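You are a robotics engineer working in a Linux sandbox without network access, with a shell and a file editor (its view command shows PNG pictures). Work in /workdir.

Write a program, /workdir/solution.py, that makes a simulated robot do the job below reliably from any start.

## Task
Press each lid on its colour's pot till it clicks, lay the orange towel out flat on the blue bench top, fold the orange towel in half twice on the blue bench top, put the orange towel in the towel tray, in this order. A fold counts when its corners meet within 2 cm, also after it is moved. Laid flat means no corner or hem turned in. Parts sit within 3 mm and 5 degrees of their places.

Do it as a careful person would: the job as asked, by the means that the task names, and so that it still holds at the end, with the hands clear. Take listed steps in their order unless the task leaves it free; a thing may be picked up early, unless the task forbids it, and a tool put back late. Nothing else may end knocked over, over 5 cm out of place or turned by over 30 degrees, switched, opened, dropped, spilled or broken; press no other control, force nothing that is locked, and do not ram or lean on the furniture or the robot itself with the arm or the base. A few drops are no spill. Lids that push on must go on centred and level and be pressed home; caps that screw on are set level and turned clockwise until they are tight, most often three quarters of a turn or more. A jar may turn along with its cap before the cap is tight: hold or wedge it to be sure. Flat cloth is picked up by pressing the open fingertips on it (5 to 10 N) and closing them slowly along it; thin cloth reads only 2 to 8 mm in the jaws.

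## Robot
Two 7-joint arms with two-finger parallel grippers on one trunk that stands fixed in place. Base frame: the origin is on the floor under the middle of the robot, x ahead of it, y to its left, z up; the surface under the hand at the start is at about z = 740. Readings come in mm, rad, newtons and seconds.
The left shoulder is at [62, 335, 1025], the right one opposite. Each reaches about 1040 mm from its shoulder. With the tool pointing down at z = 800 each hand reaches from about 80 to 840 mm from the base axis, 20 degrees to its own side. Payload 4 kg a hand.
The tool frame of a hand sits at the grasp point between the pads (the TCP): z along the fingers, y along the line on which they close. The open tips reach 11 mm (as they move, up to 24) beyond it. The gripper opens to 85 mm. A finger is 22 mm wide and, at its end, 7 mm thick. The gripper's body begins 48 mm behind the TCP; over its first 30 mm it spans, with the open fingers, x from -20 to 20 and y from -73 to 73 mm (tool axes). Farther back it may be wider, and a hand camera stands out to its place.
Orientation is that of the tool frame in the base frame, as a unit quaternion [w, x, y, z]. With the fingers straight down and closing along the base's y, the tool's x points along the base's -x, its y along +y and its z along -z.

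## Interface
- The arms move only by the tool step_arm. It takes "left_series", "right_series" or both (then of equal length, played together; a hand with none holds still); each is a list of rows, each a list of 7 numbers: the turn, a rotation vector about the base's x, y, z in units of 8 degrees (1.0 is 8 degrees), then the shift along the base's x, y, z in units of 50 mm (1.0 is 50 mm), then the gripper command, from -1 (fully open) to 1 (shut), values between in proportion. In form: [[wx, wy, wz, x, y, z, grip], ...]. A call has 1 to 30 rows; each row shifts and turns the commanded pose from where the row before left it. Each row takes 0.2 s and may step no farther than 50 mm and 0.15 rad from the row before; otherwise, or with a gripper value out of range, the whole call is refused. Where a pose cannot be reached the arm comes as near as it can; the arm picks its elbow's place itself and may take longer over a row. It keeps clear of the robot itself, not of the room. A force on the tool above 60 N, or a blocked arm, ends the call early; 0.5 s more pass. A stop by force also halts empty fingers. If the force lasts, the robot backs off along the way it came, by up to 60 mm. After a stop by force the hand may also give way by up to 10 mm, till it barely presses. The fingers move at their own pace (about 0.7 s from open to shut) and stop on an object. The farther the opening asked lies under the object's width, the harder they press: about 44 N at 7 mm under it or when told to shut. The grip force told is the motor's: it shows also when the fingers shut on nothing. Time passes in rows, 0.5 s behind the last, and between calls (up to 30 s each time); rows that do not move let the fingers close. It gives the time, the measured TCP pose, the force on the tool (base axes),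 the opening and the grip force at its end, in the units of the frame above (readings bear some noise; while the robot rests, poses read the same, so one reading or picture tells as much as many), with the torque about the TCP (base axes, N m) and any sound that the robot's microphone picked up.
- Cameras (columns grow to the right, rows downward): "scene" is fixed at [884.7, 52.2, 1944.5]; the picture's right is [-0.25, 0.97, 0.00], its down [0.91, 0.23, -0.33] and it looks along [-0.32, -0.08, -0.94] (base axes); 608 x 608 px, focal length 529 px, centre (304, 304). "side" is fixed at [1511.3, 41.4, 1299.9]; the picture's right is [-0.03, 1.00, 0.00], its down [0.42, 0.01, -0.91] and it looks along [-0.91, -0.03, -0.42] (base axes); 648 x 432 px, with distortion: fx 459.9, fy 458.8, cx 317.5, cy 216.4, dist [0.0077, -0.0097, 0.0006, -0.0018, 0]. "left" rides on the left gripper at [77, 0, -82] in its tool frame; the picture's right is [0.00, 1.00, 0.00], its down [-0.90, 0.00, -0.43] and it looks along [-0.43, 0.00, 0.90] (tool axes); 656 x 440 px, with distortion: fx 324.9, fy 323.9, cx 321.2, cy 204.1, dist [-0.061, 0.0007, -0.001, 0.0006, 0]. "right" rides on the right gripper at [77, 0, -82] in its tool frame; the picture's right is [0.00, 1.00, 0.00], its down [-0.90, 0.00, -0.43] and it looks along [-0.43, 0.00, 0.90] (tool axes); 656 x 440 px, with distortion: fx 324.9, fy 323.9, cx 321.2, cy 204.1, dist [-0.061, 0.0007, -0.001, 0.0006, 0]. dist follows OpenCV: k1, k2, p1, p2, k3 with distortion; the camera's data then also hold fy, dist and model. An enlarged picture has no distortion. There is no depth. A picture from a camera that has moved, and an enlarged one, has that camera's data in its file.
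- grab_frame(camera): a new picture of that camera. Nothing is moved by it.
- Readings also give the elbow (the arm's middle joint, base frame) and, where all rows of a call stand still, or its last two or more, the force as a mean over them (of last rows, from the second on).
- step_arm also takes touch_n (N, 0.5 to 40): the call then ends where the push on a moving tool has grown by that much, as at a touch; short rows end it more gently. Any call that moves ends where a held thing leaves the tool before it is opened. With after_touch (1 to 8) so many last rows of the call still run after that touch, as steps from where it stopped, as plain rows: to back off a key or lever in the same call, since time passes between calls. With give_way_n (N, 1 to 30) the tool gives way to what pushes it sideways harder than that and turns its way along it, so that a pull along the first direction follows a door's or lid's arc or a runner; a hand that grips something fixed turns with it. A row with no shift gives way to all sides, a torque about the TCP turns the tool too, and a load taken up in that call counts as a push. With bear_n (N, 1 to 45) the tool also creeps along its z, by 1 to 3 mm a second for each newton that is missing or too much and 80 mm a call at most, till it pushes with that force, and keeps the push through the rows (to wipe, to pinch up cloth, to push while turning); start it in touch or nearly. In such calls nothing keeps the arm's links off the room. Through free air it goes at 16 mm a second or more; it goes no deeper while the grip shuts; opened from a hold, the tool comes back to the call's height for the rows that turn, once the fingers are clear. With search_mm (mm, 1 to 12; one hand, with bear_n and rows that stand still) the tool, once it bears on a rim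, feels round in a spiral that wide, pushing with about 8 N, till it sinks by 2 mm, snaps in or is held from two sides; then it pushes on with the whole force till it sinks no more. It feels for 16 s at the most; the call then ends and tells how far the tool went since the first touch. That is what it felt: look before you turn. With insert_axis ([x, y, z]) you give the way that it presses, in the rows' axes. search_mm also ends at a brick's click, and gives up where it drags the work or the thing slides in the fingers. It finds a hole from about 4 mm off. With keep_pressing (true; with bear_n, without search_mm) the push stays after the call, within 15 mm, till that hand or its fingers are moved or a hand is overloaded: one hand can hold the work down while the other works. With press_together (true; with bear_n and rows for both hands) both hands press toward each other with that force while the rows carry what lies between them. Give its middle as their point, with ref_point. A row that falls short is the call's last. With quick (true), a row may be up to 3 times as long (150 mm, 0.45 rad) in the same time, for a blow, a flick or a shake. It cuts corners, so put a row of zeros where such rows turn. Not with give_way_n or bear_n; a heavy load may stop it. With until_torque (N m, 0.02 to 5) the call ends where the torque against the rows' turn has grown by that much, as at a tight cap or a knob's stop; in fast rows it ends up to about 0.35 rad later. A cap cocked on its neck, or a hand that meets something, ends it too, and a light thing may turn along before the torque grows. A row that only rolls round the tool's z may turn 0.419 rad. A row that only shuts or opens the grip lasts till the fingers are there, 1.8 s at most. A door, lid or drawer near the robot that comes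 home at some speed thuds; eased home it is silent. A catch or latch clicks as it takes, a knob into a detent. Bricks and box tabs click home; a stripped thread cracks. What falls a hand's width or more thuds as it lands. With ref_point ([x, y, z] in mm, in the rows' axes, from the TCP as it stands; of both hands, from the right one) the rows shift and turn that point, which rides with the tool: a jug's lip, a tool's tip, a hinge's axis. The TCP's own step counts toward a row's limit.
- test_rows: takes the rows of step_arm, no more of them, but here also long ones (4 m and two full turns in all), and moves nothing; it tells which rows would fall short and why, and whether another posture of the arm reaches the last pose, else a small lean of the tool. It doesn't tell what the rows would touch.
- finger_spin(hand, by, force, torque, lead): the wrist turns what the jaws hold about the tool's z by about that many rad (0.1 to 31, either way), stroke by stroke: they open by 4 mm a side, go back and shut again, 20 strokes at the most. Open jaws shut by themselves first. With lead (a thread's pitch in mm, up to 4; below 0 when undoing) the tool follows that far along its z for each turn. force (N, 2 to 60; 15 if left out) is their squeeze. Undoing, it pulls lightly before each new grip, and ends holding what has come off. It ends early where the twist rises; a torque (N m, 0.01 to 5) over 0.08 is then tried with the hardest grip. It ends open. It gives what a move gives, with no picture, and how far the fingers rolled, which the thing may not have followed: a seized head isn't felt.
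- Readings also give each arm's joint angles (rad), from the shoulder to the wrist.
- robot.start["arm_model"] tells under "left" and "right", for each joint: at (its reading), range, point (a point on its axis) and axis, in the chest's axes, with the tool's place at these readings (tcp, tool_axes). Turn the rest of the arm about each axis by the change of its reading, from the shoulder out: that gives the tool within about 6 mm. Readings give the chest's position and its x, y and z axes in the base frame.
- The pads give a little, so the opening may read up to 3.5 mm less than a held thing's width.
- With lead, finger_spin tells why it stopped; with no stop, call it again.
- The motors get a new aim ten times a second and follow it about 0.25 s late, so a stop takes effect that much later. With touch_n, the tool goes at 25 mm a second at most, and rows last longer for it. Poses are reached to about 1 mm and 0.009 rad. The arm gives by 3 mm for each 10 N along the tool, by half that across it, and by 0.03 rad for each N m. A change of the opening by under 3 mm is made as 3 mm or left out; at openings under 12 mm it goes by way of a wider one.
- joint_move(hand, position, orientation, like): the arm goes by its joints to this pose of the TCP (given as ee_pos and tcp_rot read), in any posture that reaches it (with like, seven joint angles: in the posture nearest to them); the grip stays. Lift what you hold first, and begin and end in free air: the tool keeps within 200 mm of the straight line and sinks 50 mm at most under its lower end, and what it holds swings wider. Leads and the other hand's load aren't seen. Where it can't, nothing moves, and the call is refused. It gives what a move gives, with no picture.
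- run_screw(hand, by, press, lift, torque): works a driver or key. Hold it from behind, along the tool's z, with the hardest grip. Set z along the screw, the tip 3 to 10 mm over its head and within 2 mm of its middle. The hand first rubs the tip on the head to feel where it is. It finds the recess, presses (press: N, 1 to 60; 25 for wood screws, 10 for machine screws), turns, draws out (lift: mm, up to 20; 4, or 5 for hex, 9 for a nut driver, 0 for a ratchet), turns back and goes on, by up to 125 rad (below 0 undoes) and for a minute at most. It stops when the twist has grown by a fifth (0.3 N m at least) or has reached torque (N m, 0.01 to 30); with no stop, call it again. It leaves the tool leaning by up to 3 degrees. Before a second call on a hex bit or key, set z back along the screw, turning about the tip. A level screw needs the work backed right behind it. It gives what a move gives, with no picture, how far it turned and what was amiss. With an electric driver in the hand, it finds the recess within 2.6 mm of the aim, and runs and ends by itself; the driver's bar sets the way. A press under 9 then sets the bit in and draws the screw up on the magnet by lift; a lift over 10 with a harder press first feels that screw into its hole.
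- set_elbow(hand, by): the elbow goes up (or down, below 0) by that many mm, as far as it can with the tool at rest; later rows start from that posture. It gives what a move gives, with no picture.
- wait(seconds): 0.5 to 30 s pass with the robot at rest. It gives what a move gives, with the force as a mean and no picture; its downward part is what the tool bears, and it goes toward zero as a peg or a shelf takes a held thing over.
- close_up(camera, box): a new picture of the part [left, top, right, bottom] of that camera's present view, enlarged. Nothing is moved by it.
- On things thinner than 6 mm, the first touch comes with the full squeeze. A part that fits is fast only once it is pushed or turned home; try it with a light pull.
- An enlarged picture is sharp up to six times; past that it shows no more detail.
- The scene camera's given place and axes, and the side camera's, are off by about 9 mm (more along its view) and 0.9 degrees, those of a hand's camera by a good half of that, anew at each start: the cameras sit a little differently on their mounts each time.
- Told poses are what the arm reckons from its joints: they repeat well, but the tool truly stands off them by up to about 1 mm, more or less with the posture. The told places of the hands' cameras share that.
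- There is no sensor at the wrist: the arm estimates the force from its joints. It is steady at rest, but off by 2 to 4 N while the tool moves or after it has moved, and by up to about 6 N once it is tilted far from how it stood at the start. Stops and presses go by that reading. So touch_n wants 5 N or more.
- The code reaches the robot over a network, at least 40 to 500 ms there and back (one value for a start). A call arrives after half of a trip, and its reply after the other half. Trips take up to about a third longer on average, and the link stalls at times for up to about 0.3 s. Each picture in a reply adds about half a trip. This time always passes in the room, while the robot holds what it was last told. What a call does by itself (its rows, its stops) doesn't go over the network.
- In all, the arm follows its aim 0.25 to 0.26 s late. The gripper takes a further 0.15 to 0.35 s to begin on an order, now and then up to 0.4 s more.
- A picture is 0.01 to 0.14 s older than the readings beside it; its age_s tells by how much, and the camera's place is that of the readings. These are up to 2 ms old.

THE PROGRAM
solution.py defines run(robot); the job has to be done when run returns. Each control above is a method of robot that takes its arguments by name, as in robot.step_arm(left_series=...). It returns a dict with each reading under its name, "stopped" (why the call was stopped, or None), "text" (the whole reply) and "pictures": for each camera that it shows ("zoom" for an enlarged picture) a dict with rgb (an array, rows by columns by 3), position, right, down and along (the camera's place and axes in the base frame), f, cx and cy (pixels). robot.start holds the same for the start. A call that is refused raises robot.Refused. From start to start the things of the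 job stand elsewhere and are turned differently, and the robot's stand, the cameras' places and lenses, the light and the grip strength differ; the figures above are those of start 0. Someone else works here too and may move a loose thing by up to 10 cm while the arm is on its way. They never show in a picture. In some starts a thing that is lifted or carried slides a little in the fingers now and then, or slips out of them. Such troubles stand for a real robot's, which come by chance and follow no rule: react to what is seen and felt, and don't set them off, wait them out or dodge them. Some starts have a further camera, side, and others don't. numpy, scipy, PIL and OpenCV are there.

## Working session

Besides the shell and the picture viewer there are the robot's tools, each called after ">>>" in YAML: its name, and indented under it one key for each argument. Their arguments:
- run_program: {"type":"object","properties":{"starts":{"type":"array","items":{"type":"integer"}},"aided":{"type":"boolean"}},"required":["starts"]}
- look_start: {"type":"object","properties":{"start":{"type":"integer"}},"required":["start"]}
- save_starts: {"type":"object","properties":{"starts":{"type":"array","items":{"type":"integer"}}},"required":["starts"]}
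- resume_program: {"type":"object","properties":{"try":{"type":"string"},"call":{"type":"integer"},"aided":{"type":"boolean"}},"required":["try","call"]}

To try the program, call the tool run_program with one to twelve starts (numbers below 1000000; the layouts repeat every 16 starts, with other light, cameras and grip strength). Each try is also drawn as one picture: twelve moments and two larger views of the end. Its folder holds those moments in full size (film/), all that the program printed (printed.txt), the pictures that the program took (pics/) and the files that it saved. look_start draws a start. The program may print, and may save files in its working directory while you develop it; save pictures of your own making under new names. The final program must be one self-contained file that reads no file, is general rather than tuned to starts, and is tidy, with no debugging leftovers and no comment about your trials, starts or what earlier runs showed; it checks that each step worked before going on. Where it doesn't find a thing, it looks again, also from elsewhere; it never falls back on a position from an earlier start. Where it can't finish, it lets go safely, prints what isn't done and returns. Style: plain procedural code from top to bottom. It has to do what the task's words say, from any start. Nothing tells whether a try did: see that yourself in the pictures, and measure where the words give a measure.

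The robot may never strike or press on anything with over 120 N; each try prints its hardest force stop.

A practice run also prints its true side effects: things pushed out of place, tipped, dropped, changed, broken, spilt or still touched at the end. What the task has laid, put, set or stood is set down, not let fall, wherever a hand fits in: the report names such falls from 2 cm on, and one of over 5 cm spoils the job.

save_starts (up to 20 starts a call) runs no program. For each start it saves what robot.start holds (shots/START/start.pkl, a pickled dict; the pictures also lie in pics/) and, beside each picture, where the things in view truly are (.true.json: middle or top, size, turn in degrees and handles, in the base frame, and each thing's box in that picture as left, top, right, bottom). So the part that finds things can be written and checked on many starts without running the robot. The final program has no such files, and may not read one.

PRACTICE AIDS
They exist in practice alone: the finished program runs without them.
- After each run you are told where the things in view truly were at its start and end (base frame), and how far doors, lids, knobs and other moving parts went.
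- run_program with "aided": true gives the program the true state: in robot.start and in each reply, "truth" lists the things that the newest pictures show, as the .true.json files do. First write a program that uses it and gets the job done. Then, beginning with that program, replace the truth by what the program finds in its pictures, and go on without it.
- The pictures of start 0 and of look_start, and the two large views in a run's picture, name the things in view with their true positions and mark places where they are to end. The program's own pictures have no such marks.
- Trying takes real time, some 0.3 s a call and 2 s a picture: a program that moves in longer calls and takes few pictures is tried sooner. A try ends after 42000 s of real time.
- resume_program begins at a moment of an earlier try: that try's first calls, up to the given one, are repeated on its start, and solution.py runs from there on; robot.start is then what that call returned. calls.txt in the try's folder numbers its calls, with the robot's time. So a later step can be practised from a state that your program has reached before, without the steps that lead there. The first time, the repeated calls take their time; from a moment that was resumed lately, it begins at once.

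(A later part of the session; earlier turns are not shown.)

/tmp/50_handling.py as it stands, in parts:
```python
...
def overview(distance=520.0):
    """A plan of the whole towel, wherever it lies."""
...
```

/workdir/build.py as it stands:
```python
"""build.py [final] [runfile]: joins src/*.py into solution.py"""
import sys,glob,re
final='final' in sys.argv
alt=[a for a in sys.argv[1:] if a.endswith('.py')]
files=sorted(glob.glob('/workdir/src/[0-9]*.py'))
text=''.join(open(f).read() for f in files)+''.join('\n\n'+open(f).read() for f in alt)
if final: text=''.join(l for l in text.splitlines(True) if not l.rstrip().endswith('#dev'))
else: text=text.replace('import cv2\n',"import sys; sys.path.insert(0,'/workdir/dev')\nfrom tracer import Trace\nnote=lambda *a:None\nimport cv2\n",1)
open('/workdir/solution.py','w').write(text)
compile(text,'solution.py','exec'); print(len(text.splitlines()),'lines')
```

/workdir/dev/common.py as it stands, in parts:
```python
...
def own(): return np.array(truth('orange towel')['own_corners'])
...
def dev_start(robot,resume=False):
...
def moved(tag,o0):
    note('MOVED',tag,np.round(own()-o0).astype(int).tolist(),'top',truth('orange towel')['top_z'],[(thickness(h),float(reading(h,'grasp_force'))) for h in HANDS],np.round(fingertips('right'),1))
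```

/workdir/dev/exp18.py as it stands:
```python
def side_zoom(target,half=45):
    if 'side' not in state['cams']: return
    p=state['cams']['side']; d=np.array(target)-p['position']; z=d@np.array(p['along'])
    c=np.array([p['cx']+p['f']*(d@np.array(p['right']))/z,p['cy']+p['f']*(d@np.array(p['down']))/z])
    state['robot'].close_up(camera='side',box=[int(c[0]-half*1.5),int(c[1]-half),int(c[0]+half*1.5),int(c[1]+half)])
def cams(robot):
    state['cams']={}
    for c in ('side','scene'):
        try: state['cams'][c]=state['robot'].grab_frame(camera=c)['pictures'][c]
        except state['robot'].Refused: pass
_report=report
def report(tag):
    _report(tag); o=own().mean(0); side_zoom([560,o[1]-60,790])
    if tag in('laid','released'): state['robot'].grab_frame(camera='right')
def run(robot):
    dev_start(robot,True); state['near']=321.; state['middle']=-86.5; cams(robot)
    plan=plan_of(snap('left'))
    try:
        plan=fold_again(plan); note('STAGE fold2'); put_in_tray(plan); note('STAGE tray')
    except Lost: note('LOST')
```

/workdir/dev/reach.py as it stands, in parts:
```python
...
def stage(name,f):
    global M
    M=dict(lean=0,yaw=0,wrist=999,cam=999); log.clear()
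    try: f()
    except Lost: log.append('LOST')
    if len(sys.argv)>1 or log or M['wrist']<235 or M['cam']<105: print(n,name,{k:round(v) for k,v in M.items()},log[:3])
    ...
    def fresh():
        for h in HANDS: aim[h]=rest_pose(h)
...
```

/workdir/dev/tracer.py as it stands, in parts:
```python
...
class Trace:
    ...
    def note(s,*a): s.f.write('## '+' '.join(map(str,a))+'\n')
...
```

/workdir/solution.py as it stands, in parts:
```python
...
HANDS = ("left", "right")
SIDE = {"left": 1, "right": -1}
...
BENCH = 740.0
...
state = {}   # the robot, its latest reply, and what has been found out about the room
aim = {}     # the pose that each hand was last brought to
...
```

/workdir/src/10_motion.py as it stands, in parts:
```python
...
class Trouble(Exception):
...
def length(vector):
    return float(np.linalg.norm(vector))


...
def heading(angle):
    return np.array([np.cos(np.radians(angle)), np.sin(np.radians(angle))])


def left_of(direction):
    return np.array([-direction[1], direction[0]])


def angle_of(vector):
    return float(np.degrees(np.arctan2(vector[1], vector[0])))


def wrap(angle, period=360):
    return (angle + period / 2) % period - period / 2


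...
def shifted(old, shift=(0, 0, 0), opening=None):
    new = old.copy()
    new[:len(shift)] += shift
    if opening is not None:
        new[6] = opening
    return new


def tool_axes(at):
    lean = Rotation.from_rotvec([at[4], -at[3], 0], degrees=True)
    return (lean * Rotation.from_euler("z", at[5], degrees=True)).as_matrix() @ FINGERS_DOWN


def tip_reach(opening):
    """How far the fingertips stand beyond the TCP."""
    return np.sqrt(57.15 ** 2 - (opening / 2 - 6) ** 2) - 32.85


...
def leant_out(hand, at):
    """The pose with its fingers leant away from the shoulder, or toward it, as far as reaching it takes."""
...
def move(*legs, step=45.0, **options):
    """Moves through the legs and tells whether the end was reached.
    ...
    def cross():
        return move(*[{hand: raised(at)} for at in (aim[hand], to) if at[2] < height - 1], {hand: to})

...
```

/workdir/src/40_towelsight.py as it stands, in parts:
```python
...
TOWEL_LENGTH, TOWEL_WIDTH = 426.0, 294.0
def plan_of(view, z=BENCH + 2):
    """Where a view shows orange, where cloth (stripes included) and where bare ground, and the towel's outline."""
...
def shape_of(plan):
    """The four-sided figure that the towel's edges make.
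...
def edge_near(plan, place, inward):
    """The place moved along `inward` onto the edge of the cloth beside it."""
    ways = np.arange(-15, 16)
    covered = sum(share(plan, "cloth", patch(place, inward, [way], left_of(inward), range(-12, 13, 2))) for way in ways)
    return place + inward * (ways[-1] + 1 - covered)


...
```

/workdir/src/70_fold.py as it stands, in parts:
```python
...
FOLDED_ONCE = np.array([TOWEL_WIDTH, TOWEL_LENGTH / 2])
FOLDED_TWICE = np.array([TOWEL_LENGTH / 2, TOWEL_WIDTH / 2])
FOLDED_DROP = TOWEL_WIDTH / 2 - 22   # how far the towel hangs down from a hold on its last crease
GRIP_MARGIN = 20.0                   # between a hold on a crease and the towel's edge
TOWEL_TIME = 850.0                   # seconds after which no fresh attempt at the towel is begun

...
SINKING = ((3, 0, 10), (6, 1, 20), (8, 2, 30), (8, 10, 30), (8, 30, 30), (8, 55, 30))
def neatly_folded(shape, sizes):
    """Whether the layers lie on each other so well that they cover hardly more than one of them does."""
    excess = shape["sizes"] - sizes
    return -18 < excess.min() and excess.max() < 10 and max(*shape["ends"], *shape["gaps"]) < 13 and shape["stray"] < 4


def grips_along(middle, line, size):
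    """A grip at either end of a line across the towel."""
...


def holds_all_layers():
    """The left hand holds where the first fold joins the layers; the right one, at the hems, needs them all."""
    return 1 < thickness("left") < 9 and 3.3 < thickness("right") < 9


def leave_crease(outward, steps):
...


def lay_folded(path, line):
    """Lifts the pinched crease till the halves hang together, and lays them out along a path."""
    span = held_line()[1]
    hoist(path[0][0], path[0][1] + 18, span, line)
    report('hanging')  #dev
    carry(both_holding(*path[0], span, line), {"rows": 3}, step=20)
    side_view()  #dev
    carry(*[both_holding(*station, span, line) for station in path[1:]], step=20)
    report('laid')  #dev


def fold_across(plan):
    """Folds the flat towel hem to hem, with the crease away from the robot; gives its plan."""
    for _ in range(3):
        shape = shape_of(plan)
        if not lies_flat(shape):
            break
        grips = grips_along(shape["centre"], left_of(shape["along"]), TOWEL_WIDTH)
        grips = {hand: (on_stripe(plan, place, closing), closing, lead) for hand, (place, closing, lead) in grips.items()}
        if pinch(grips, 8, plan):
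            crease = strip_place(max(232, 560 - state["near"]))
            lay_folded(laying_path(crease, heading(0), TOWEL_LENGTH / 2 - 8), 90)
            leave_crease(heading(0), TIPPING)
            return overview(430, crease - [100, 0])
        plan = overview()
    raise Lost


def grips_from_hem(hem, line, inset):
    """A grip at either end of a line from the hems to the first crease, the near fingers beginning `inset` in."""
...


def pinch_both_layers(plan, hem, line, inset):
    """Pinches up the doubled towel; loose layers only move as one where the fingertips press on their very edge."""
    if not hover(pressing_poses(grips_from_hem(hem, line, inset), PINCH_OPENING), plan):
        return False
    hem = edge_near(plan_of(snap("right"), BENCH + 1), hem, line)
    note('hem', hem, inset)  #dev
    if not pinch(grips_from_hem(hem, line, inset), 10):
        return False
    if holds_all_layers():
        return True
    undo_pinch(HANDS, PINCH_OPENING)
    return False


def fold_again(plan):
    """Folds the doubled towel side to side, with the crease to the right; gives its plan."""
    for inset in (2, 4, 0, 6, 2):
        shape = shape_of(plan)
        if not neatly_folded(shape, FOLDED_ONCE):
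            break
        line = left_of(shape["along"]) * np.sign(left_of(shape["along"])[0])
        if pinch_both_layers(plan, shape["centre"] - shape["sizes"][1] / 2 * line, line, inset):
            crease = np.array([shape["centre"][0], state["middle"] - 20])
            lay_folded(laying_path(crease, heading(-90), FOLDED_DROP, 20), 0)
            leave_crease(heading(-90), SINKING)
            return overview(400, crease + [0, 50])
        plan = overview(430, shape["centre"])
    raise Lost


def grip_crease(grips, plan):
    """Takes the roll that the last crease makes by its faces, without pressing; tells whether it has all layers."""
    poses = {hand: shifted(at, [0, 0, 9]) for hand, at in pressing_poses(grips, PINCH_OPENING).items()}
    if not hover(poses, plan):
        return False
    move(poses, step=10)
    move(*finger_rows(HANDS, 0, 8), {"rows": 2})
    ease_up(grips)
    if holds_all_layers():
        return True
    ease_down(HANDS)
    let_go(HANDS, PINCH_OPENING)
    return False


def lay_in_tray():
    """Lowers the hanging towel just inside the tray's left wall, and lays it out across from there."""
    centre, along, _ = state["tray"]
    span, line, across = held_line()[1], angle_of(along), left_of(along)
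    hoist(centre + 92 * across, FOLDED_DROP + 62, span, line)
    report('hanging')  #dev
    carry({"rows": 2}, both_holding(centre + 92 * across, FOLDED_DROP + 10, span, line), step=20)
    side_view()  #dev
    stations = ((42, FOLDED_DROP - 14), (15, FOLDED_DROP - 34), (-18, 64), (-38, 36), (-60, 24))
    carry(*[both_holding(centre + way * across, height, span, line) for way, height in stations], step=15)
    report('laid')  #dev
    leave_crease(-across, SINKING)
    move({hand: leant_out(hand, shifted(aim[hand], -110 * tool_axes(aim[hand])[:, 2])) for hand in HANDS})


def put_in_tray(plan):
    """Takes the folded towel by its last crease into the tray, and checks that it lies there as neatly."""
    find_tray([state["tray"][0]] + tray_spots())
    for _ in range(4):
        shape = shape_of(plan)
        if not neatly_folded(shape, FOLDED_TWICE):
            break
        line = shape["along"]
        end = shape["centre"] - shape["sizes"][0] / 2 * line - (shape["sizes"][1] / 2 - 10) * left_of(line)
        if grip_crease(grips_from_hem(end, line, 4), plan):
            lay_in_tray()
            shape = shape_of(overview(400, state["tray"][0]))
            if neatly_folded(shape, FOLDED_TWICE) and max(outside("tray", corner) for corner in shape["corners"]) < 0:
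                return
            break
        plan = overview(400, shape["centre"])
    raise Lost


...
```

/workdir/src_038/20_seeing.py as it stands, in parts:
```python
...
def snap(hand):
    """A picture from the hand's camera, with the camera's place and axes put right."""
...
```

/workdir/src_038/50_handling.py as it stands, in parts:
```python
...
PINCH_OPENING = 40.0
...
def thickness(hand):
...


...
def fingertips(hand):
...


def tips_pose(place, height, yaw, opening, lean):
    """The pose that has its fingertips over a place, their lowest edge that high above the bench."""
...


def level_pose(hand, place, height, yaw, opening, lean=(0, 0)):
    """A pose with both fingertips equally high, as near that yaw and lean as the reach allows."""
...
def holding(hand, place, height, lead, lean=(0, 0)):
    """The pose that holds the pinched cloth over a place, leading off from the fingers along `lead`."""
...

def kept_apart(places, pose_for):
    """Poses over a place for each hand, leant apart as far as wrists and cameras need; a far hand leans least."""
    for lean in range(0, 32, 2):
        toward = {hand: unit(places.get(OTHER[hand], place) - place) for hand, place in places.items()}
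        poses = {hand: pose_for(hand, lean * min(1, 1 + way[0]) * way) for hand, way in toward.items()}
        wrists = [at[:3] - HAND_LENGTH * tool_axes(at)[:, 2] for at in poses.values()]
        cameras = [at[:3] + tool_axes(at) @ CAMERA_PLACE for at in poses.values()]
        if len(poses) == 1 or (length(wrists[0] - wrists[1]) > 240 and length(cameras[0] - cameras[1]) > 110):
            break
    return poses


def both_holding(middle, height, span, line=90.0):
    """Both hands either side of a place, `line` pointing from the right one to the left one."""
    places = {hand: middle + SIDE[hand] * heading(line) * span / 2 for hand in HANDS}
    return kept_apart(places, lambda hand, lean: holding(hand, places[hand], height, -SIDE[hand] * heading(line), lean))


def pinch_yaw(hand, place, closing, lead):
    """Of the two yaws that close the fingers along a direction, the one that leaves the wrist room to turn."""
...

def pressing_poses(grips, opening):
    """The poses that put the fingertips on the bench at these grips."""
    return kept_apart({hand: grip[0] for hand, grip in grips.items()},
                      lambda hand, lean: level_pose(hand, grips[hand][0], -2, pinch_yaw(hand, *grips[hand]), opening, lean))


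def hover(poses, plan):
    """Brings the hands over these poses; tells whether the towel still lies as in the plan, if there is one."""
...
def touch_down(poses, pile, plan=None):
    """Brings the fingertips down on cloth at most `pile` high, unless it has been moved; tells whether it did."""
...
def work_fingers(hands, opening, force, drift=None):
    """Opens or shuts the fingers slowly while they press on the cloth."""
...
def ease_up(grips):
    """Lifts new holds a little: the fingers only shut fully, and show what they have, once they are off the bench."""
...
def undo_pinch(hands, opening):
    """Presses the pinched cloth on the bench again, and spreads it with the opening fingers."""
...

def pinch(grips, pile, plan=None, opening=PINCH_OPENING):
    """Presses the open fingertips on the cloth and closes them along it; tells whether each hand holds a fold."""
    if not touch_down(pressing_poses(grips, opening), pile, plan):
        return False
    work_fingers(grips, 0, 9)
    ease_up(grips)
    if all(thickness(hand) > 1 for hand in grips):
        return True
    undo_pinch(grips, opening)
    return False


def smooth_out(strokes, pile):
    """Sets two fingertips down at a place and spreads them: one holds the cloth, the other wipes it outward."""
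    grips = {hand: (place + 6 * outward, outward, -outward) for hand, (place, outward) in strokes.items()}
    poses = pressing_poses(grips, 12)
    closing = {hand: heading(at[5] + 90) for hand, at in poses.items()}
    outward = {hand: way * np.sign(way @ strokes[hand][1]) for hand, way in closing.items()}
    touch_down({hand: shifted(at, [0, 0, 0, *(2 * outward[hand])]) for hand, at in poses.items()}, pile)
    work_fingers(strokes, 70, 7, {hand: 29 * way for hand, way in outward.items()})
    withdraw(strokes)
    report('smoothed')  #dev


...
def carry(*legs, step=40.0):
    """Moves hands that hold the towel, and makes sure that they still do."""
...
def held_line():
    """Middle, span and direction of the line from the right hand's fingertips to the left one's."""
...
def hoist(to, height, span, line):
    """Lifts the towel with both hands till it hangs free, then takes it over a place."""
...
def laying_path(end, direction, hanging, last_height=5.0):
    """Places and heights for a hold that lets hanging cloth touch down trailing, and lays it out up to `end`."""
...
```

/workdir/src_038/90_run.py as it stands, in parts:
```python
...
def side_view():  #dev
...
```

```bash
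cd /workdir; python3 - <<'E'
import re
p='src/50_handling.py'; s=open(p).read()
s=s.replace('''def kept_apart(places, pose_for):
    """Poses over a place for each hand, leant apart as far as wrists and cameras need; a far hand leans least."""
    for lean in range(0, 32, 2):''','''def kept_apart(places, pose_for, least_lean=0):
    """Poses over a place for each hand, leant apart as far as wrists and cameras need; a far hand leans least."""
    for lean in range(least_lean, 32, 2):''')
s=s.replace('''def pressing_poses(grips, opening):
    """The poses that put the fingertips on the bench at these grips."""
    return kept_apart({hand: grip[0] for hand, grip in grips.items()},
                      lambda hand, lean: level_pose(hand, grips[hand][0], -2, pinch_yaw(hand, *grips[hand]), opening, lean))''','''def pressing_poses(grips, opening, least_lean=0):
    """The poses that put the fingertips on the bench at these grips."""
    def pressing(hand, lean):
        return level_pose(hand, grips[hand][0], -2, pinch_yaw(hand, *grips[hand]), opening, lean)

    return kept_apart({hand: grip[0] for hand, grip in grips.items()}, pressing, least_lean)''')
s=s.replace('''def pinch(grips, pile, plan=None, opening=PINCH_OPENING):''','''def pinch(grips, pile, plan=None, opening=PINCH_OPENING, least_lean=0):''')
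s=s.replace('''    if not touch_down(pressing_poses(grips, opening), pile, plan):
        return False
    work_fingers(grips, 0, 9)''','''    if not touch_down(pressing_poses(grips, opening, least_lean), pile, plan):
        return False
    work_fingers(grips, 0, 9)''')
open(p,'w').write(s)
E
cat > dev/exp20.py <<'E'
def log(tag,sgn=-1):
    o=own(); f=fingertips('right'); idx=[3,0,1,2] if sgn<0 else [2,1,0,3]
    tr=[round(-sgn*(o[i][1]-f[1])) for i in idx]
    note('LOG',tag,'h',round(f[2]-740),'y',round(f[1]),'trail',tr,'rel',[t-tr[3] for t in tr],'z',[round(o[i][2]-740) for i in idx],'x',[round(o[i][0]) for i in idx],'most',round(max(length(p-q) for p in o for q in o)))
def go(tag,span,sgn,stations,step=20):
    for st in stations:
        y,h=st[:2]; poses=both_holding(np.array([465.,y]),h,span,0)
        if len(st)>2:
            at=poses['right']; poses['right']=tips_pose((at[:3]+tool_axes(at)[:,2]*tip_reach(0))[:2],h,at[5],0,at[3:5]+[0,st[2]])
        carry(poses,step=step); log(tag,sgn)
def run(robot):
    dev_start(robot,True); state['near']=321.; state['middle']=-86.5
    line=heading(0); hem=np.array([359.4,-88.+4])
    for inset in (2,4,0):
        o0=own(); ok=pinch(grips_from_hem(hem,line,inset),10,least_lean=20); moved('eased',o0)
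        if ok and holds_all_layers(): break
        if ok: undo_pinch(HANDS,PINCH_OPENING)
    else: return
    span=held_line()[1]
    hoist(np.array([465.,120.]),152,span,0); log('hang')
    go('P1',span,-1,[(120,138),(60,110),(20,102),(-20,92),(-50,62),(-73,32),(-80,20),(-120,20)])
    carry(both_holding(np.array([465.,-60]),120,span,0),both_holding(np.array([465.,40]),152,span,0),both_holding(np.array([465.,120]),152,span,0),{'rows':2},step=30); log('hang')
    go('P2',span,-1,[(120,140,35),(40,108,35),(-10,92,35),(-45,62,35),(-75,32,35),(-100,22,35),(-100,20,0)])
    carry(both_holding(np.array([465.,-60]),152,span,0),both_holding(np.array([465.,-150]),152,span,0),{'rows':2},step=30); log('hang',1)
    go('P3',span,1,[(-150,138),(-60,105),(-20,92),(10,62),(40,20)])
E
python3 build.py dev/common.py dev/exp20.py
```

```text
1632 lines
```

>>> resume_program:
  try: "038_start105"
  call: 248
  aided: true

```text
start 105: the program ran to its end; ended at 508 s after 39 calls; force stops 0; side effects: cu towel is still touched; picture: runs/048_start105/film.png
truly, at the start (base frame, mm): red pot lid middle [569.0, -550.0, 746.0], turned 15.0 degrees; yellow pot lid middle [754.0, -382.0, 746.0], turned 174.0 degrees; green pot lid middle [707.0, -514.0, 746.0], turned -136.0 degrees; purple pot lid middle [472.0, -515.0, 746.0], turned 153.0 degrees; orange towel middle [623.0, -16.0, 758.0], its own corners [[634.0, -37.0, 741.0], [691.0, -107.0, 758.0], [699.0, -28.0, 741.0], [551.0, 97.0, 741.0]], 29% lying open; blue bench top top [680.0, -100.0, 740.0], turned -90.0 degrees; tray top [592.0, 329.0, 744.0], turned -95.0 degrees
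truly, at the end (base frame, mm): red pot lid middle [406.0, -400.0, 783.0], turned 26.0 degrees; yellow pot lid middle [482.0, -400.0, 783.0], turned 169.0 degrees; green pot lid middle [558.0, -400.0, 783.0], turned -128.0 degrees; purple pot lid middle [634.0, -400.0, 783.0], turned 171.0 degrees; orange towel middle [462.0, -15.0, 746.0], its own corners [[351.0, -83.0, 741.0], [361.0, -80.0, 741.0], [355.0, -71.0, 741.0], [353.0, -77.0, 744.0]], 25% lying open; blue bench top top [680.0, -100.0, 740.0], turned -90.0 degrees; tray top [592.0, 329.0, 744.0], turned -95.0 degrees; towel tray middle [592.0, 329.0, 757.0], turned -95.0 degrees
```

```bash
cd /workdir; grep -h "LOG\|MOVED\|pinched" runs/048_start105/trace.txt | cut -c1-220
```

```text
## pinched right [372. -84.] w 2.5 g 31.8 lean 20 twist 180
## pinched left [558. -84.] w 4.7 g 6.9 lean 0 twist 0
## MOVED eased [[-1, 19, 0], [7, -3, 0], [2, -11, 0], [-1, 18, 0]] top 770.0 [(4.7, 6.9), (2.5, 31.8)] [374.7 -83.9 754.8]
## pinched right [374. -84.] w 4.0 g 32.3 lean 20 twist 180
## pinched left [558. -84.] w 6.1 g 11.8 lean 0 twist 0
## MOVED eased [[-6, 19, 0], [-1, -13, 0], [1, -10, 0], [-5, 19, 0]] top 773.0 [(6.1, 11.8), (4.0, 32.3)] [376.6 -83.9 755.7]
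## LOG hang h 153 y 120 trail [1, 8, 6, 9] rel [-8, -1, -3, 0] z [31, 16, 20, 20] x [359, 358, 365, 361] most 17
## LOG P1 h 141 y 120 trail [4, 12, 10, 12] rel [-8, 0, -2, 0] z [19, 4, 8, 8] x [359, 357, 365, 360] most 17
## LOG P1 h 112 y 60 trail [33, 57, 59, 63] rel [-30, -6, -4, 0] z [8, 1, 1, 1] x [358, 359, 364, 359] most 31
## LOG P1 h 104 y 20 trail [47, 71, 73, 77] rel [-30, -6, -4, 0] z [7, 1, 2, 3] x [357, 359, 364, 359] most 30
## LOG P1 h 94 y -20 trail [58, 82, 84, 89] rel [-31, -7, -5, 0] z [8, 3, 3, 4] x [358, 361, 366, 361] most 31
## LOG P1 h 64 y -50 trail [86, 107, 109, 114] rel [-28, -7, -5, 0] z [4, 4, 4, 6] x [355, 360, 364, 360] most 29
## LOG P1 h 33 y -73 trail [102, 123, 125, 129] rel [-27, -6, -4, 0] z [4, 4, 4, 6] x [355, 359, 363, 359] most 27
## LOG P1 h 23 y -80 trail [107, 128, 130, 134] rel [-27, -6, -4, 0] z [4, 4, 4, 6] x [354, 358, 363, 359] most 28
## LOG P1 h 22 y -120 trail [109, 129, 131, 135] rel [-26, -6, -4, 0] z [4, 4, 4, 6] x [355, 359, 363, 360] most 27
## LOG hang h 154 y 120 trail [6, 14, 12, 15] rel [-9, -1, -3, 0] z [32, 18, 22, 22] x [357, 355, 363, 359] most 16
## LOG P2 h 147 y 121 trail [9, 16, 16, 18] rel [-9, -2, -2, 0] z [24, 12, 15, 18] x [355, 353, 361, 355] most 14
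## LOG P2 h 114 y 40 trail [36, 59, 60, 62] rel [-26, -3, -2, 0] z [8, 1, 2, 4] x [355, 355, 361, 355] most 26
## LOG P2 h 98 y -10 trail [58, 81, 82, 84] rel [-26, -3, -2, 0] z [5, 3, 3, 5] x [354, 358, 363, 357] most 26
## LOG P2 h 68 y -46 trail [88, 109, 110, 111] rel [-23, -2, -1, 0] z [3, 4, 4, 6] x [354, 358, 364, 358] most 24
## LOG P2 h 39 y -75 trail [107, 127, 127, 129] rel [-22, -2, -2, 0] z [4, 4, 4, 6] x [355, 359, 365, 359] most 22
## LOG P2 h 29 y -100 trail [112, 132, 132, 133] rel [-21, -1, -1, 0] z [4, 4, 4, 6] x [355, 358, 364, 359] most 22
## LOG P2 h 22 y -99 trail [110, 130, 130, 131] rel [-21, -1, -1, 0] z [4, 4, 4, 6] x [355, 358, 365, 359] most 22
## LOG hang h 154 y -150 trail [-11, -10, -11, -4] rel [-7, -6, -7, 0] z [19, 16, 17, 31] x [361, 366, 357, 359] most 18
## LOG P3 h 140 y -151 trail [-12, -10, -12, -4] rel [-8, -6, -8, 0] z [5, 2, 3, 18] x [362, 367, 358, 360] most 18
## LOG P3 h 106 y -60 trail [41, 50, 55, 54] rel [-13, -4, 1, 0] z [1, 1, 1, 3] x [358, 364, 354, 356] most 15
## LOG P3 h 93 y -20 trail [54, 63, 67, 66] rel [-12, -3, 1, 0] z [1, 1, 1, 3] x [358, 363, 353, 355] most 14
## LOG P3 h 64 y 10 trail [84, 93, 97, 96] rel [-12, -3, 1, 0] z [1, 1, 1, 3] x [356, 362, 352, 354] most 14
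## LOG P3 h 23 y 40 trail [111, 120, 123, 117] rel [-6, 3, 6, 0] z [1, 1, 1, 4] x [355, 361, 351, 353] most 13
```

```bash
cd /workdir; grep -h "LOG" runs/048_start105/trace.txt | cut -c1-200 | head -12; ls runs/048_start105 runs/048_start105/film; ls runs | tail -2
```

```text
## LOG hang h 153 y 120 trail [1, 8, 6, 9] rel [-8, -1, -3, 0] z [31, 16, 20, 20] x [359, 358, 365, 361] most 17
## LOG P1 h 141 y 120 trail [4, 12, 10, 12] rel [-8, 0, -2, 0] z [19, 4, 8, 8] x [359, 357, 365, 360] most 17
## LOG P1 h 112 y 60 trail [33, 57, 59, 63] rel [-30, -6, -4, 0] z [8, 1, 1, 1] x [358, 359, 364, 359] most 31
## LOG P1 h 104 y 20 trail [47, 71, 73, 77] rel [-30, -6, -4, 0] z [7, 1, 2, 3] x [357, 359, 364, 359] most 30
## LOG P1 h 94 y -20 trail [58, 82, 84, 89] rel [-31, -7, -5, 0] z [8, 3, 3, 4] x [358, 361, 366, 361] most 31
## LOG P1 h 64 y -50 trail [86, 107, 109, 114] rel [-28, -7, -5, 0] z [4, 4, 4, 6] x [355, 360, 364, 360] most 29
## LOG P1 h 33 y -73 trail [102, 123, 125, 129] rel [-27, -6, -4, 0] z [4, 4, 4, 6] x [355, 359, 363, 359] most 27
## LOG P1 h 23 y -80 trail [107, 128, 130, 134] rel [-27, -6, -4, 0] z [4, 4, 4, 6] x [354, 358, 363, 359] most 28
## LOG P1 h 22 y -120 trail [109, 129, 131, 135] rel [-26, -6, -4, 0] z [4, 4, 4, 6] x [355, 359, 363, 360] most 27
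## LOG hang h 154 y 120 trail [6, 14, 12, 15] rel [-9, -1, -3, 0] z [32, 18, 22, 22] x [357, 355, 363, 359] most 16
## LOG P2 h 147 y 121 trail [9, 16, 16, 18] rel [-9, -2, -2, 0] z [24, 12, 15, 18] x [355, 353, 361, 355] most 14
## LOG P2 h 114 y 40 trail [36, 59, 60, 62] rel [-26, -3, -2, 0] z [8, 1, 2, 4] x [355, 355, 361, 355] most 26
runs/048_start105:
calls.txt
film
film.png
pics
printed.txt
solution.py
trace.txt

runs/048_start105/film:
00_423s.png
01_423s.png
02_448s.png
03_448s.png
04_448s.png
05_474s.png
06_474s.png
07_501s.png
08_501s.png
09_501s.png
10_508s.png
11_508s.png
047_start105
048_start105
```

```bash
cd /workdir; python3 - <<'E'
import glob,re,ast,numpy as np
for f in sorted(glob.glob('runs/0[1-4]*/trace.txt')):
    flat=None
    for l in open(f):
        m=re.search(r'REPORT (\w+) hems (\d+) (\d+) sides (\d+) (\d+).*(\[\[.*\]\])',l)
        if not m: continue
        h=[int(m[i]) for i in (2,3,4,5)]; o=np.array(ast.literal_eval(m[6]),float)
        if min(h[:2])>255 and min(h[2:])>395: flat=o; face=np.sign(np.cross(o[1,:2]-o[0,:2],o[2,:2]-o[1,:2])); 
        if flat is not None and min(h[:2])>255 and max(h[2:])<45 and m[1] in('hanging','laid','released'):
            near=[0,1] if flat[0,0]<flat[3,0] else [3,2]; far=[3,2] if near==[0,1] else [0,1]
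            print(f.split('/')[1],m[1],'face',face,'d',o[near,1].mean()-o[far,1].mean(),'dx',o[near,0]-o[far,0])
    if flat is not None: print(f.split('/')[1],'   flat face',face)
E
```

```text
012_start1    flat face -1.0
028_start32 hanging face 1.0 d -1.5 dx [-8. -1.]
028_start32    flat face 1.0
028_start34 hanging face 1.0 d 4.5 dx [-13.  -7.]
028_start34    flat face 1.0
028_start35    flat face -1.0
028_start40 hanging face 1.0 d 4.5 dx [-9. -2.]
028_start40    flat face 1.0
028_start42    flat face 1.0
028_start47 hanging face 1.0 d 5.5 dx [-14.  -5.]
028_start47    flat face 1.0
038_start103 hanging face 1.0 d 3.5 dx [-16.   1.]
038_start103 laid face 1.0 d 3.5 dx [-2.  1.]
038_start103 released face 1.0 d 3.5 dx [-2.  1.]
038_start103    flat face 1.0
038_start105 hanging face 1.0 d 8.0 dx [-8. -4.]
038_start105 laid face 1.0 d 7.0 dx [-2.  0.]
038_start105 released face 1.0 d 7.0 dx [-2. -1.]
038_start105    flat face 1.0
038_start106 hanging face 1.0 d 5.5 dx [ -6. -26.]
038_start106 laid face 1.0 d 0.5 dx [-2. -3.]
038_start106 released face 1.0 d 0.5 dx [-3. -2.]
038_start106    flat face 1.0
038_start107    flat face -1.0
038_start108 hanging face 1.0 d 3.5 dx [-12. -14.]
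038_start108 laid face 1.0 d 0.5 dx [-1. -1.]
038_start108 released face 1.0 d 0.5 dx [-1. -1.]
038_start108    flat face 1.0
038_start110 hanging face 1.0 d 6.5 dx [-16.   0.]
038_start110 laid face 1.0 d 6.0 dx [-4. -8.]
038_start110 released face 1.0 d 6.0 dx [-4. -7.]
038_start110    flat face 1.0<stdin>:8: DeprecationWarning: Arrays of 2-dimensional vectors are deprecated. Use arrays of 3-dimensional vectors instead. (deprecated in NumPy 2.0)
```

```bash
cd /workdir; python3 - <<'E'
p='src/50_handling.py'; s=open(p).read()
s=s.replace('''def kept_apart(places, pose_for, least_lean=0):''','''def kept_apart(places, pose_for):''').replace('range(least_lean, 32, 2)','range(0, 32, 2)')
s=s.replace('''def pressing_poses(grips, opening, least_lean=0):''','def pressing_poses(grips, opening):').replace(', pressing, least_lean)',', pressing)')
a=s.index('def pinch(grips'); b=s.index('def smooth_out')
s=s[:a]+'''def pinch(grips, pile, plan=None, opening=PINCH_OPENING, only=HANDS):
    """Presses the open fingertips on the cloth and closes them along it; tells whether each hand holds a fold."""
    poses = {hand: at for hand, at in pressing_poses(grips, opening).items() if hand in only}
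    if not touch_down(poses, pile, plan):
        return False
    work_fingers(poses, 0, 9)
    ease_up({hand: grips[hand] for hand in poses})
    if all(thickness(hand) > 1 for hand in poses):
        return True
    undo_pinch(poses, opening)
    return False


'''+s[b:]
open(p,'w').write(s)
p='src/70_fold.py'; s=open(p).read()
a=s.index('def pinch_both_layers'); b=s.index('def grip_crease')
s=s[:a]+'''def pinch_both_layers(plan, hem, line, inset):
    """Pinches up the doubled towel; loose layers only move as one where the fingertips press on their very edge."""
    if not hover(pressing_poses(grips_from_hem(hem, line, inset), PINCH_OPENING), plan):
        return False
    grips = grips_from_hem(edge_near(plan_of(snap("right"), BENCH + 1), hem, line), line, inset)
    if not pinch(grips, 10, only=["right"]):
        return False
    if thickness("right") > FOUR_LAYERS and pinch(grips, 14, only=["left"]):
        return True
    undo_pinch(["right"], PINCH_OPENING)
    return False


def fold_again(plan):
    """Folds the doubled towel side to side, with the crease to the left; gives its plan."""
    for inset in (2, 4, 2, 0, 6, 3):
        shape = shape_of(plan)
        if not neatly_folded(shape, FOLDED_ONCE):
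            break
        line = left_of(shape["along"]) * np.sign(left_of(shape["along"])[0])
        if pinch_both_layers(plan, shape["centre"] - shape["sizes"][1] / 2 * line, line, inset):
            crease = np.array([shape["centre"][0], state["middle"] + 90])
            lay_folded(laying_path(crease, heading(90), FOLDED_DROP, 20), 0)
            leave_crease(heading(90), SINKING)
            return overview(400, crease - [0, 50])
        plan = overview(430, shape["centre"])
    raise Lost


'''+s[b:]
s=s.replace('''    return 1 < thickness("left") < 9 and 3.3 < thickness("right") < 9''','''    return 1 < thickness("left") < 9 and FOUR_LAYERS < thickness("right") < 9''')
s=s.replace('''TOWEL_TIME = 850.0''','''FOUR_LAYERS = 3.3                    # shut jaws that read more than this hold more than a single fold
TOWEL_TIME = 850.0''')
a=s.index('def lay_in_tray'); b=s.index('def put_in_tray')
s=s[:a]+'''def lay_in_tray():
    """Lowers the hanging towel just inside the tray's right wall, and draws it out across from there."""
    centre, along, _ = state["tray"]
    span, line, across = held_line()[1], angle_of(along), left_of(along)
    hoist(centre - 95 * across, FOLDED_DROP + 62, span, line)
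    report('hanging')  #dev
    carry({"rows": 2}, both_holding(centre - 95 * across, FOLDED_DROP + 12, span, line), step=20)
    side_view()  #dev
    stations = ((-20, FOLDED_DROP - 16), (15, FOLDED_DROP - 30), (44, 64), (64, 36), (72, 24))
    carry(*[both_holding(centre + way * across, height, span, line) for way, height in stations], step=15)
    report('laid')  #dev
    leave_crease(across, SINKING)
    move({hand: leant_out(hand, shifted(aim[hand], -110 * tool_axes(aim[hand])[:, 2])) for hand in HANDS})


'''+s[b:]
s=s.replace('''* line - (shape["sizes"][1] / 2 - 10) * left_of(line)''','''* line + (shape["sizes"][1] / 2 - 10) * left_of(line)''')
open(p,'w').write(s)
E
cat dev/reach.py | head -70
```

```text
"""dry run of the two-hand moves on all layouts: poses out of reach, leans, wrist and camera room"""
import sys,json,glob; sys.path.insert(0,'/workdir'); sys.path.insert(0,'/workdir/dev')
import numpy as np, solution as s
from solution import *
log=[]
def fake_move(*legs,step=45,**o):
    for leg in legs:
        for h in HANDS:
            if h in leg:
                jump=(length(leg[h][3:5]-aim[h][3:5]),abs(leg[h][5]-aim[h][5]))
                aim[h]=leg[h].copy(); off=aim[h][5]-bearing(h,aim[h])-180
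                if not within_reach(h,aim[h]): log.append(f'UNREACH {h[0]} {np.round(aim[h]).astype(int).tolist()}')
                if 'left' in leg and 'right' in leg and (jump[1]>40): log.append(f'jump {h[0]} {np.round(jump)}')
                M['lean']=max(M['lean'],length(aim[h][3:5])); M['yaw']=max(M['yaw'],abs(off))
        if all(h in leg for h in HANDS):
            w=[aim[h][:3]-310*tool_axes(aim[h])[:,2] for h in HANDS]; c=[aim[h][:3]+tool_axes(aim[h])@CAMERA_PLACE for h in HANDS]
            M['wrist']=min(M['wrist'],length(w[0]-w[1])); M['cam']=min(M['cam'],length(c[0]-c[1]))
    return True
s.move=fake_move; s.thickness=lambda h:4.5; s.reading=lambda h,n:0; s.side_view=lambda:0; s.report=lambda t:0; s.raise_elbow=lambda h:0; s.undisturbed=lambda *a:True
def stage(name,f):
    global M
    M=dict(lean=0,yaw=0,wrist=999,cam=999); log.clear()
    try: f()
    except Lost: log.append('LOST')
    if len(sys.argv)>1 or log or M['wrist']<235 or M['cam']<105: print(n,name,{k:round(v) for k,v in M.items()},log[:3])
for n in range(16):
    T={}
    for f in sorted(glob.glob(f'/workdir/shots/{n}/pics/*.true.json')): T.update({t['name']:t for t in json.load(open(f))['things']})
    b=T['blue bench top']['top']; t=T['tray']; a=np.radians(t['yaw']); edge=t['top'][1]-120*abs(np.sin(a))-150*abs(np.cos(a))
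    state.update(near=b[0]-359,middle=(edge+b[1]-270)/2,twist={}); state['rack']=(np.array([state['near']+199,b[1]-300]),heading(0),RACK_HALF); state['tray']=(np.array(t['top'][:2]),heading(wrap(t['yaw']+90,180)),TRAY_HALF)
    def fresh():
        for h in HANDS: aim[h]=rest_pose(h)
    def hem(depth,way):
        ends=[dict(tip=strip_place(depth,k*147),hem=heading(-90*k),side=heading(way),inward=unit(heading(-90*k)+heading(way)),flaw=.5,woven=True) for k in(1,-1)]
        fresh(); take_bare_hem(ends); log.append(('swivel',[round(wrap(aim[h][5]-90,180)) for h in HANDS])) if abs(wrap(aim['left'][5]-90,180))+abs(wrap(aim['right'][5]-90,180))>1 else 0; lay_from_hem()
    stage('near hem',lambda:hem(front(),0)); stage('far hem',lambda:hem(front()+426,180))
    cr=strip_place(max(232,560-state['near']))
    def f1():
        fresh(); pinch(grips_along(strip_place(front()+213),heading(90),294),8); lay_folded(laying_path(cr,heading(0),205),90); leave_crease(heading(0),TIPPING)
    x=cr[0]-95
    def f2():
        fresh(); pinch_both_layers(grips_along(np.array([x,state['middle']]),heading(0),213),None); lay_folded(laying_path(np.array([x,state['middle']-20]),heading(-90),FOLDED_DROP,20),0); leave_crease(heading(-90),SINKING)
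    def tr():
        fresh(); grip_crease(grips_along(np.array([x,state['middle']-30]),heading(0),213),None); log.append(('yaw',[round(wrap(aim[h][5],180)) for h in HANDS])) if abs(wrap(aim['left'][5],180))+abs(wrap(aim['right'][5],180))>1 else 0; lay_in_tray()
    def tri():
        for k in HANDS:
            state['twist']={'left':180,'right':180}; aim.update(both_holding(strip_place(200),100,330)); lay_as_triangle(k)
    stage('fold1',f1); stage('fold2',f2); stage('tray',tr); stage('tri',tri)
```

```bash
cd /workdir; python3 - <<'E'
p='dev/reach.py'; s=open(p).read()
s=s.replace("fresh(); pinch_both_layers(grips_along(np.array([x,state['middle']]),heading(0),213),None); lay_folded(laying_path(np.array([x,state['middle']-20]),heading(-90),FOLDED_DROP,20),0); leave_crease(heading(-90),SINKING)","fresh(); pinch(grips_from_hem(np.array([x-106,state['middle']]),heading(0),2),10); lay_folded(laying_path(np.array([x,state['middle']+90]),heading(90),FOLDED_DROP,20),0); leave_crease(heading(90),SINKING)")
s=s.replace("grips_along(np.array([x,state['middle']-30]),heading(0),213),None)","grips_from_hem(np.array([x-106,state['middle']+100]),heading(0),4),None)")
s=s.replace("stage('fold1',f1);","print(n,'near',round(state['near']),'middle',round(state['middle']),'half',round(edge-state['middle']),'tray',t['top'][:2],round(wrap(t['yaw']+90,180))); stage('fold1',f1);")
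open(p,'w').write(s)
E
python3 build.py; python3 dev/reach.py all 2>&1 | grep "near [0-9]\|fold2\|tray" | cut -c1-250
```

```text
1566 lines
0 near 321 middle -102 half 268 tray [636.0, 304.0] -7
0 fold2 {'lean': 18, 'yaw': 49, 'wrist': 243, 'cam': 206} []
0 tray {'lean': 32, 'yaw': 63, 'wrist': 242, 'cam': 204} []
1 near 321 middle 26 half 246 tray [537.0, 434.0] -19
1 fold2 {'lean': 10, 'yaw': 56, 'wrist': 244, 'cam': 206} []
1 tray {'lean': 52, 'yaw': 84, 'wrist': 242, 'cam': 198} []
2 near 321 middle 33 half 253 tray [600.0, 435.0] 12
2 fold2 {'lean': 10, 'yaw': 57, 'wrist': 244, 'cam': 206} []
2 tray {'lean': 44, 'yaw': 57, 'wrist': 242, 'cam': 204} []
3 near 221 middle 7 half 227 tray [439.0, 381.0] 11
3 fold2 {'lean': 10, 'yaw': 55, 'wrist': 244, 'cam': 206} []
3 tray {'lean': 22, 'yaw': 60, 'wrist': 240, 'cam': 202} []
4 near 271 middle -4 half 266 tray [594.0, 427.0] -20
4 fold2 {'lean': 12, 'yaw': 55, 'wrist': 244, 'cam': 206} []
4 tray {'lean': 58, 'yaw': 81, 'wrist': 240, 'cam': 195} []
5 near 271 middle -76 half 244 tray [523.0, 333.0] 20
5 fold2 {'lean': 16, 'yaw': 49, 'wrist': 243, 'cam': 206} []
5 tray {'lean': 16, 'yaw': 49, 'wrist': 240, 'cam': 202} []
6 near 271 middle -32 half 238 tray [552.0, 352.0] 11
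6 fold2 {'lean': 14, 'yaw': 53, 'wrist': 244, 'cam': 206} []
6 tray {'lean': 26, 'yaw': 53, 'wrist': 242, 'cam': 204} []
7 near 321 middle -31 half 239 tray [626.0, 357.0] -12
7 fold2 {'lean': 14, 'yaw': 53, 'wrist': 244, 'cam': 206} []
7 tray {'lean': 42, 'yaw': 70, 'wrist': 241, 'cam': 201} []
8 near 221 middle -143 half 227 tray [529.0, 254.0] 24
8 fold2 {'lean': 20, 'yaw': 51, 'wrist': 244, 'cam': 206} []
8 tray {'lean': 10, 'yaw': 43, 'wrist': 242, 'cam': 204} []
9 near 321 middle -87 half 283 tray [592.0, 329.0] -5
9 fold2 {'lean': 18, 'yaw': 49, 'wrist': 244, 'cam': 206} []
9 tray {'lean': 32, 'yaw': 64, 'wrist': 242, 'cam': 201} []
10 near 371 middle -94 half 226 tray [673.0, 253.0] 0
10 fold2 {'lean': 20, 'yaw': 46, 'wrist': 241, 'cam': 204} []
10 tray {'lean': 26, 'yaw': 52, 'wrist': 241, 'cam': 204} []
11 near 271 middle -51 half 269 tray [454.0, 350.0] 5
11 fold2 {'lean': 16, 'yaw': 51, 'wrist': 244, 'cam': 206} []
11 tray {'lean': 20, 'yaw': 64, 'wrist': 240, 'cam': 200} []
12 near 371 middle -96 half 224 tray [666.0, 261.0] -5
12 fold2 {'lean': 20, 'yaw': 46, 'wrist': 241, 'cam': 204} []
12 tray {'lean': 28, 'yaw': 58, 'wrist': 241, 'cam': 202} []
13 near 371 middle -200 half 220 tray [572.0, 151.0] 4
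13 fold2 {'lean': 30, 'yaw': 51, 'wrist': 230, 'cam': 200} []
13 tray {'lean': 12, 'yaw': 51, 'wrist': 242, 'cam': 204} []
14 near 271 middle -121 half 249 tray [574.0, 279.0] -13
14 fold2 {'lean': 18, 'yaw': 50, 'wrist': 241, 'cam': 204} []
14 tray {'lean': 24, 'yaw': 71, 'wrist': 240, 'cam': 200} []
15 near 321 middle -69 half 251 tray [598.0, 358.0] 27
15 fold2 {'lean': 16, 'yaw': 50, 'wrist': 243, 'cam': 206} []
15 tray {'lean': 24, 'yaw': 50, 'wrist': 242, 'cam': 204} []
```

```bash
cd /workdir; python3 - <<'E'
p='src/50_handling.py'; s=open(p).read()
s=s.replace('''def both_holding(middle, height, span, line=90.0):
    """Both hands either side of a place, `line` pointing from the right one to the left one."""
    places = {hand: middle + SIDE[hand] * heading(line) * span / 2 for hand in HANDS}
    return kept_apart(places, lambda hand, lean: holding(hand, places[hand], height, -SIDE[hand] * heading(line), lean))
''','''def both_holding(middle, height, span, line=90.0, trail=0.0):
    """Both hands either side of a place, `line` pointing from the right one to the left one.

    The right hand's fingers lean by `trail` to the left of that line.
    """
    places = {hand: middle + SIDE[hand] * heading(line) * span / 2 for hand in HANDS}
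    leans = {"left": 0, "right": trail * heading(line + 90)}
    return kept_apart(places, lambda hand, lean: holding(
        hand, places[hand], height, -SIDE[hand] * heading(line), lean + leans[hand]))
''')
open(p,'w').write(s)
p='src/70_fold.py'; s=open(p).read()
a=s.index('def lay_folded'); b=s.index('def fold_across')
s=s[:a]+'''def lay_folded(path, line, trail=0.0, clearance=18.0):
    """Lifts the held crease till the halves hang together, and lays them out along a path.

    Fingers that `trail` toward the loose ends keep the lower layers from falling short of the upper ones.
    """
    span = held_line()[1]
    hoist(path[0][0], path[0][1] + clearance, span, line)
    report('hanging')  #dev
    carry(both_holding(*path[0], span, line, trail), {"rows": 3}, step=20)
    side_view()  #dev
    carry(*[both_holding(*station, span, line, trail) for station in path[1:-1]], both_holding(*path[-1], span, line), step=18)
    report('laid')  #dev


'''+s[b:]
s=s.replace('''with the crease to the left; gives''','''with the crease to the right; gives''')
s=s.replace('''            crease = np.array([shape["centre"][0], state["middle"] + 90])
            lay_folded(laying_path(crease, heading(90), FOLDED_DROP, 20), 0)
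            leave_crease(heading(90), SINKING)
            return overview(400, crease - [0, 50])''','''            crease = np.array([shape["centre"][0], state["middle"] - 20])
            lay_folded(short_path(crease, heading(-90), 30, 0), 0, 35)
            leave_crease(heading(-90), SINKING)
            return overview(400, crease + [0, 50])''')
a=s.index('def lay_in_tray'); b=s.index('def put_in_tray')
s=s[:a]+s[b:]
s=s.replace('''            lay_in_tray()
''','''            centre, along, _ = state["tray"]
            lay_folded(short_path(centre - 68 * left_of(along), -left_of(along), 0, 4), angle_of(along), 35, 50)
            leave_crease(-left_of(along), SINKING)
            move({hand: leant_out(hand, shifted(aim[hand], -110 * tool_axes(aim[hand])[:, 2])) for hand in HANDS})
''')
s=s.replace('''* line + (shape["sizes"][1] / 2 - 10) * left_of(line)''','''* line - (shape["sizes"][1] / 2 - 10) * left_of(line)''')
s=s.replace('''def fold_across(plan):''','''def short_path(end, direction, drag, floor):
    """Places and heights that lay the twice folded towel out up to `end`, in the tray's width and `drag` more."""
    stations = [(153 + drag, 133), (88, 105), (56, 89), (26, 60), (5, 32), (0, 20)]
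    return [(end - way * direction, floor + height) for way, height in stations]


def fold_across(plan):''')
s=s.replace('''FOLDED_DROP = TOWEL_WIDTH / 2 - 22   # how far the towel hangs down from a hold on its last crease
''','')
open(p,'w').write(s)
p='dev/reach.py'; s=open(p).read()
s=s.replace("lay_folded(laying_path(np.array([x,state['middle']+90]),heading(90),FOLDED_DROP,20),0); leave_crease(heading(90),SINKING)","lay_folded(short_path(np.array([x,state['middle']-20]),heading(-90),30,0),0,35); leave_crease(heading(-90),SINKING)")
s=s.replace("state['middle']+100]","state['middle']-30]").replace("lay_in_tray()","c,al,_=state['tray']; lay_folded(short_path(c-68*left_of(al),-left_of(al),0,4),angle_of(al),35,50); leave_crease(-left_of(al),SINKING)")
open(p,'w').write(s)
E
python3 build.py; python3 dev/reach.py all 2>&1 | grep "fold2\|tray {" | cut -c1-200; python3 build.py dev/common.py dev/exp18.py
```

```text
1567 lines
0 fold2 {'lean': 35, 'yaw': 52, 'wrist': 244, 'cam': 196} []
0 tray {'lean': 39, 'yaw': 63, 'wrist': 242, 'cam': 194} []
1 fold2 {'lean': 35, 'yaw': 60, 'wrist': 244, 'cam': 196} []
1 tray {'lean': 54, 'yaw': 84, 'wrist': 242, 'cam': 194} []
2 fold2 {'lean': 35, 'yaw': 60, 'wrist': 244, 'cam': 196} []
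2 tray {'lean': 54, 'yaw': 51, 'wrist': 242, 'cam': 194} []
3 fold2 {'lean': 35, 'yaw': 59, 'wrist': 244, 'cam': 196} []
3 tray {'lean': 35, 'yaw': 60, 'wrist': 242, 'cam': 194} []
4 fold2 {'lean': 35, 'yaw': 58, 'wrist': 244, 'cam': 196} []
4 tray {'lean': 60, 'yaw': 81, 'wrist': 242, 'cam': 194} []
5 fold2 {'lean': 35, 'yaw': 54, 'wrist': 244, 'cam': 196} []
5 tray {'lean': 35, 'yaw': 44, 'wrist': 242, 'cam': 194} []
6 fold2 {'lean': 35, 'yaw': 57, 'wrist': 244, 'cam': 196} []
6 tray {'lean': 37, 'yaw': 52, 'wrist': 242, 'cam': 194} []
7 fold2 {'lean': 35, 'yaw': 57, 'wrist': 244, 'cam': 196} []
7 tray {'lean': 46, 'yaw': 70, 'wrist': 242, 'cam': 194} []
8 fold2 {'lean': 35, 'yaw': 49, 'wrist': 237, 'cam': 196} []
8 tray {'lean': 35, 'yaw': 49, 'wrist': 241, 'cam': 194} []
9 fold2 {'lean': 35, 'yaw': 53, 'wrist': 244, 'cam': 196} []
9 tray {'lean': 37, 'yaw': 64, 'wrist': 242, 'cam': 194} []
10 fold2 {'lean': 35, 'yaw': 49, 'wrist': 236, 'cam': 196} []
10 tray {'lean': 37, 'yaw': 52, 'wrist': 232, 'cam': 190} []
11 fold2 {'lean': 35, 'yaw': 56, 'wrist': 244, 'cam': 196} []
11 tray {'lean': 35, 'yaw': 64, 'wrist': 242, 'cam': 194} []
12 fold2 {'lean': 35, 'yaw': 49, 'wrist': 236, 'cam': 196} []
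12 tray {'lean': 37, 'yaw': 58, 'wrist': 232, 'cam': 190} []
13 fold2 {'lean': 35, 'yaw': 46, 'wrist': 230, 'cam': 188} []
13 tray {'lean': 35, 'yaw': 50, 'wrist': 184, 'cam': 184} []
14 fold2 {'lean': 35, 'yaw': 51, 'wrist': 244, 'cam': 196} []
14 tray {'lean': 35, 'yaw': 71, 'wrist': 242, 'cam': 194} []
15 fold2 {'lean': 35, 'yaw': 55, 'wrist': 244, 'cam': 196} []
15 tray {'lean': 41, 'yaw': 45, 'wrist': 240, 'cam': 194} []
1629 lines
```

>>> resume_program:
  try: "038_start105"
  call: 248
  aided: true

```text
start 105: the program ran to its end; ended at 464 s after 25 calls; force stops 0; side effects: none; picture: runs/049_start105/film.png
truly, at the start (base frame, mm): red pot lid middle [569.0, -550.0, 746.0], turned 15.0 degrees; yellow pot lid middle [754.0, -382.0, 746.0], turned 174.0 degrees; green pot lid middle [707.0, -514.0, 746.0], turned -136.0 degrees; purple pot lid middle [472.0, -515.0, 746.0], turned 153.0 degrees; orange towel middle [623.0, -16.0, 758.0], its own corners [[634.0, -37.0, 741.0], [691.0, -107.0, 758.0], [699.0, -28.0, 741.0], [551.0, 97.0, 741.0]], 29% lying open; blue bench top top [680.0, -100.0, 740.0], turned -90.0 degrees; tray top [592.0, 329.0, 744.0], turned -95.0 degrees
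truly, at the end (base frame, mm): red pot lid middle [406.0, -400.0, 783.0], turned 26.0 degrees; yellow pot lid middle [482.0, -400.0, 783.0], turned 169.0 degrees; green pot lid middle [558.0, -400.0, 783.0], turned -128.0 degrees; purple pot lid middle [634.0, -400.0, 783.0], turned 171.0 degrees; orange towel middle [455.0, -85.0, 743.0], its own corners [[349.0, -228.0, 741.0], [350.0, 51.0, 741.0], [348.0, 54.0, 743.0], [348.0, -221.0, 743.0]], 49% lying open; blue bench top top [680.0, -100.0, 740.0], turned -90.0 degrees; tray top [592.0, 329.0, 744.0], turned -95.0 degrees
```

```bash
cd /workdir; grep -h "REPORT\|shape\|pinched\|hem \|STAGE\|LOST" runs/049_start105/trace.txt | cut -c1-220; ls runs/049_start105/pics | grep -v json | tr '\n' ' '
```

```text
## shape [464. -88.] -90 [292.1 208. ] [3.4 0.4] [1.5 0.2 3.  6.5] 1.3
## pinched right [372. -88.] w 2.9 g 31.7 lean 10 twist -180
## REPORT overview hems 279 275 sides 7 4 diag 282 272 top 757.0 open 0.49 [[349, -228, 1], [350, 51, 1], [348, 54, 3], [348, -221, 3]]
## shape [455. -86.] -90 [287.1 204.4] [16.   0.9] [2.4 3.1 1.1 2.2] 1.9
## LOST
288_left.png 289_side.png 290_scene.png 292_left.png 296_right.png 298_left.png 300_right.png 313_left.png 314_zoom.png 
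```

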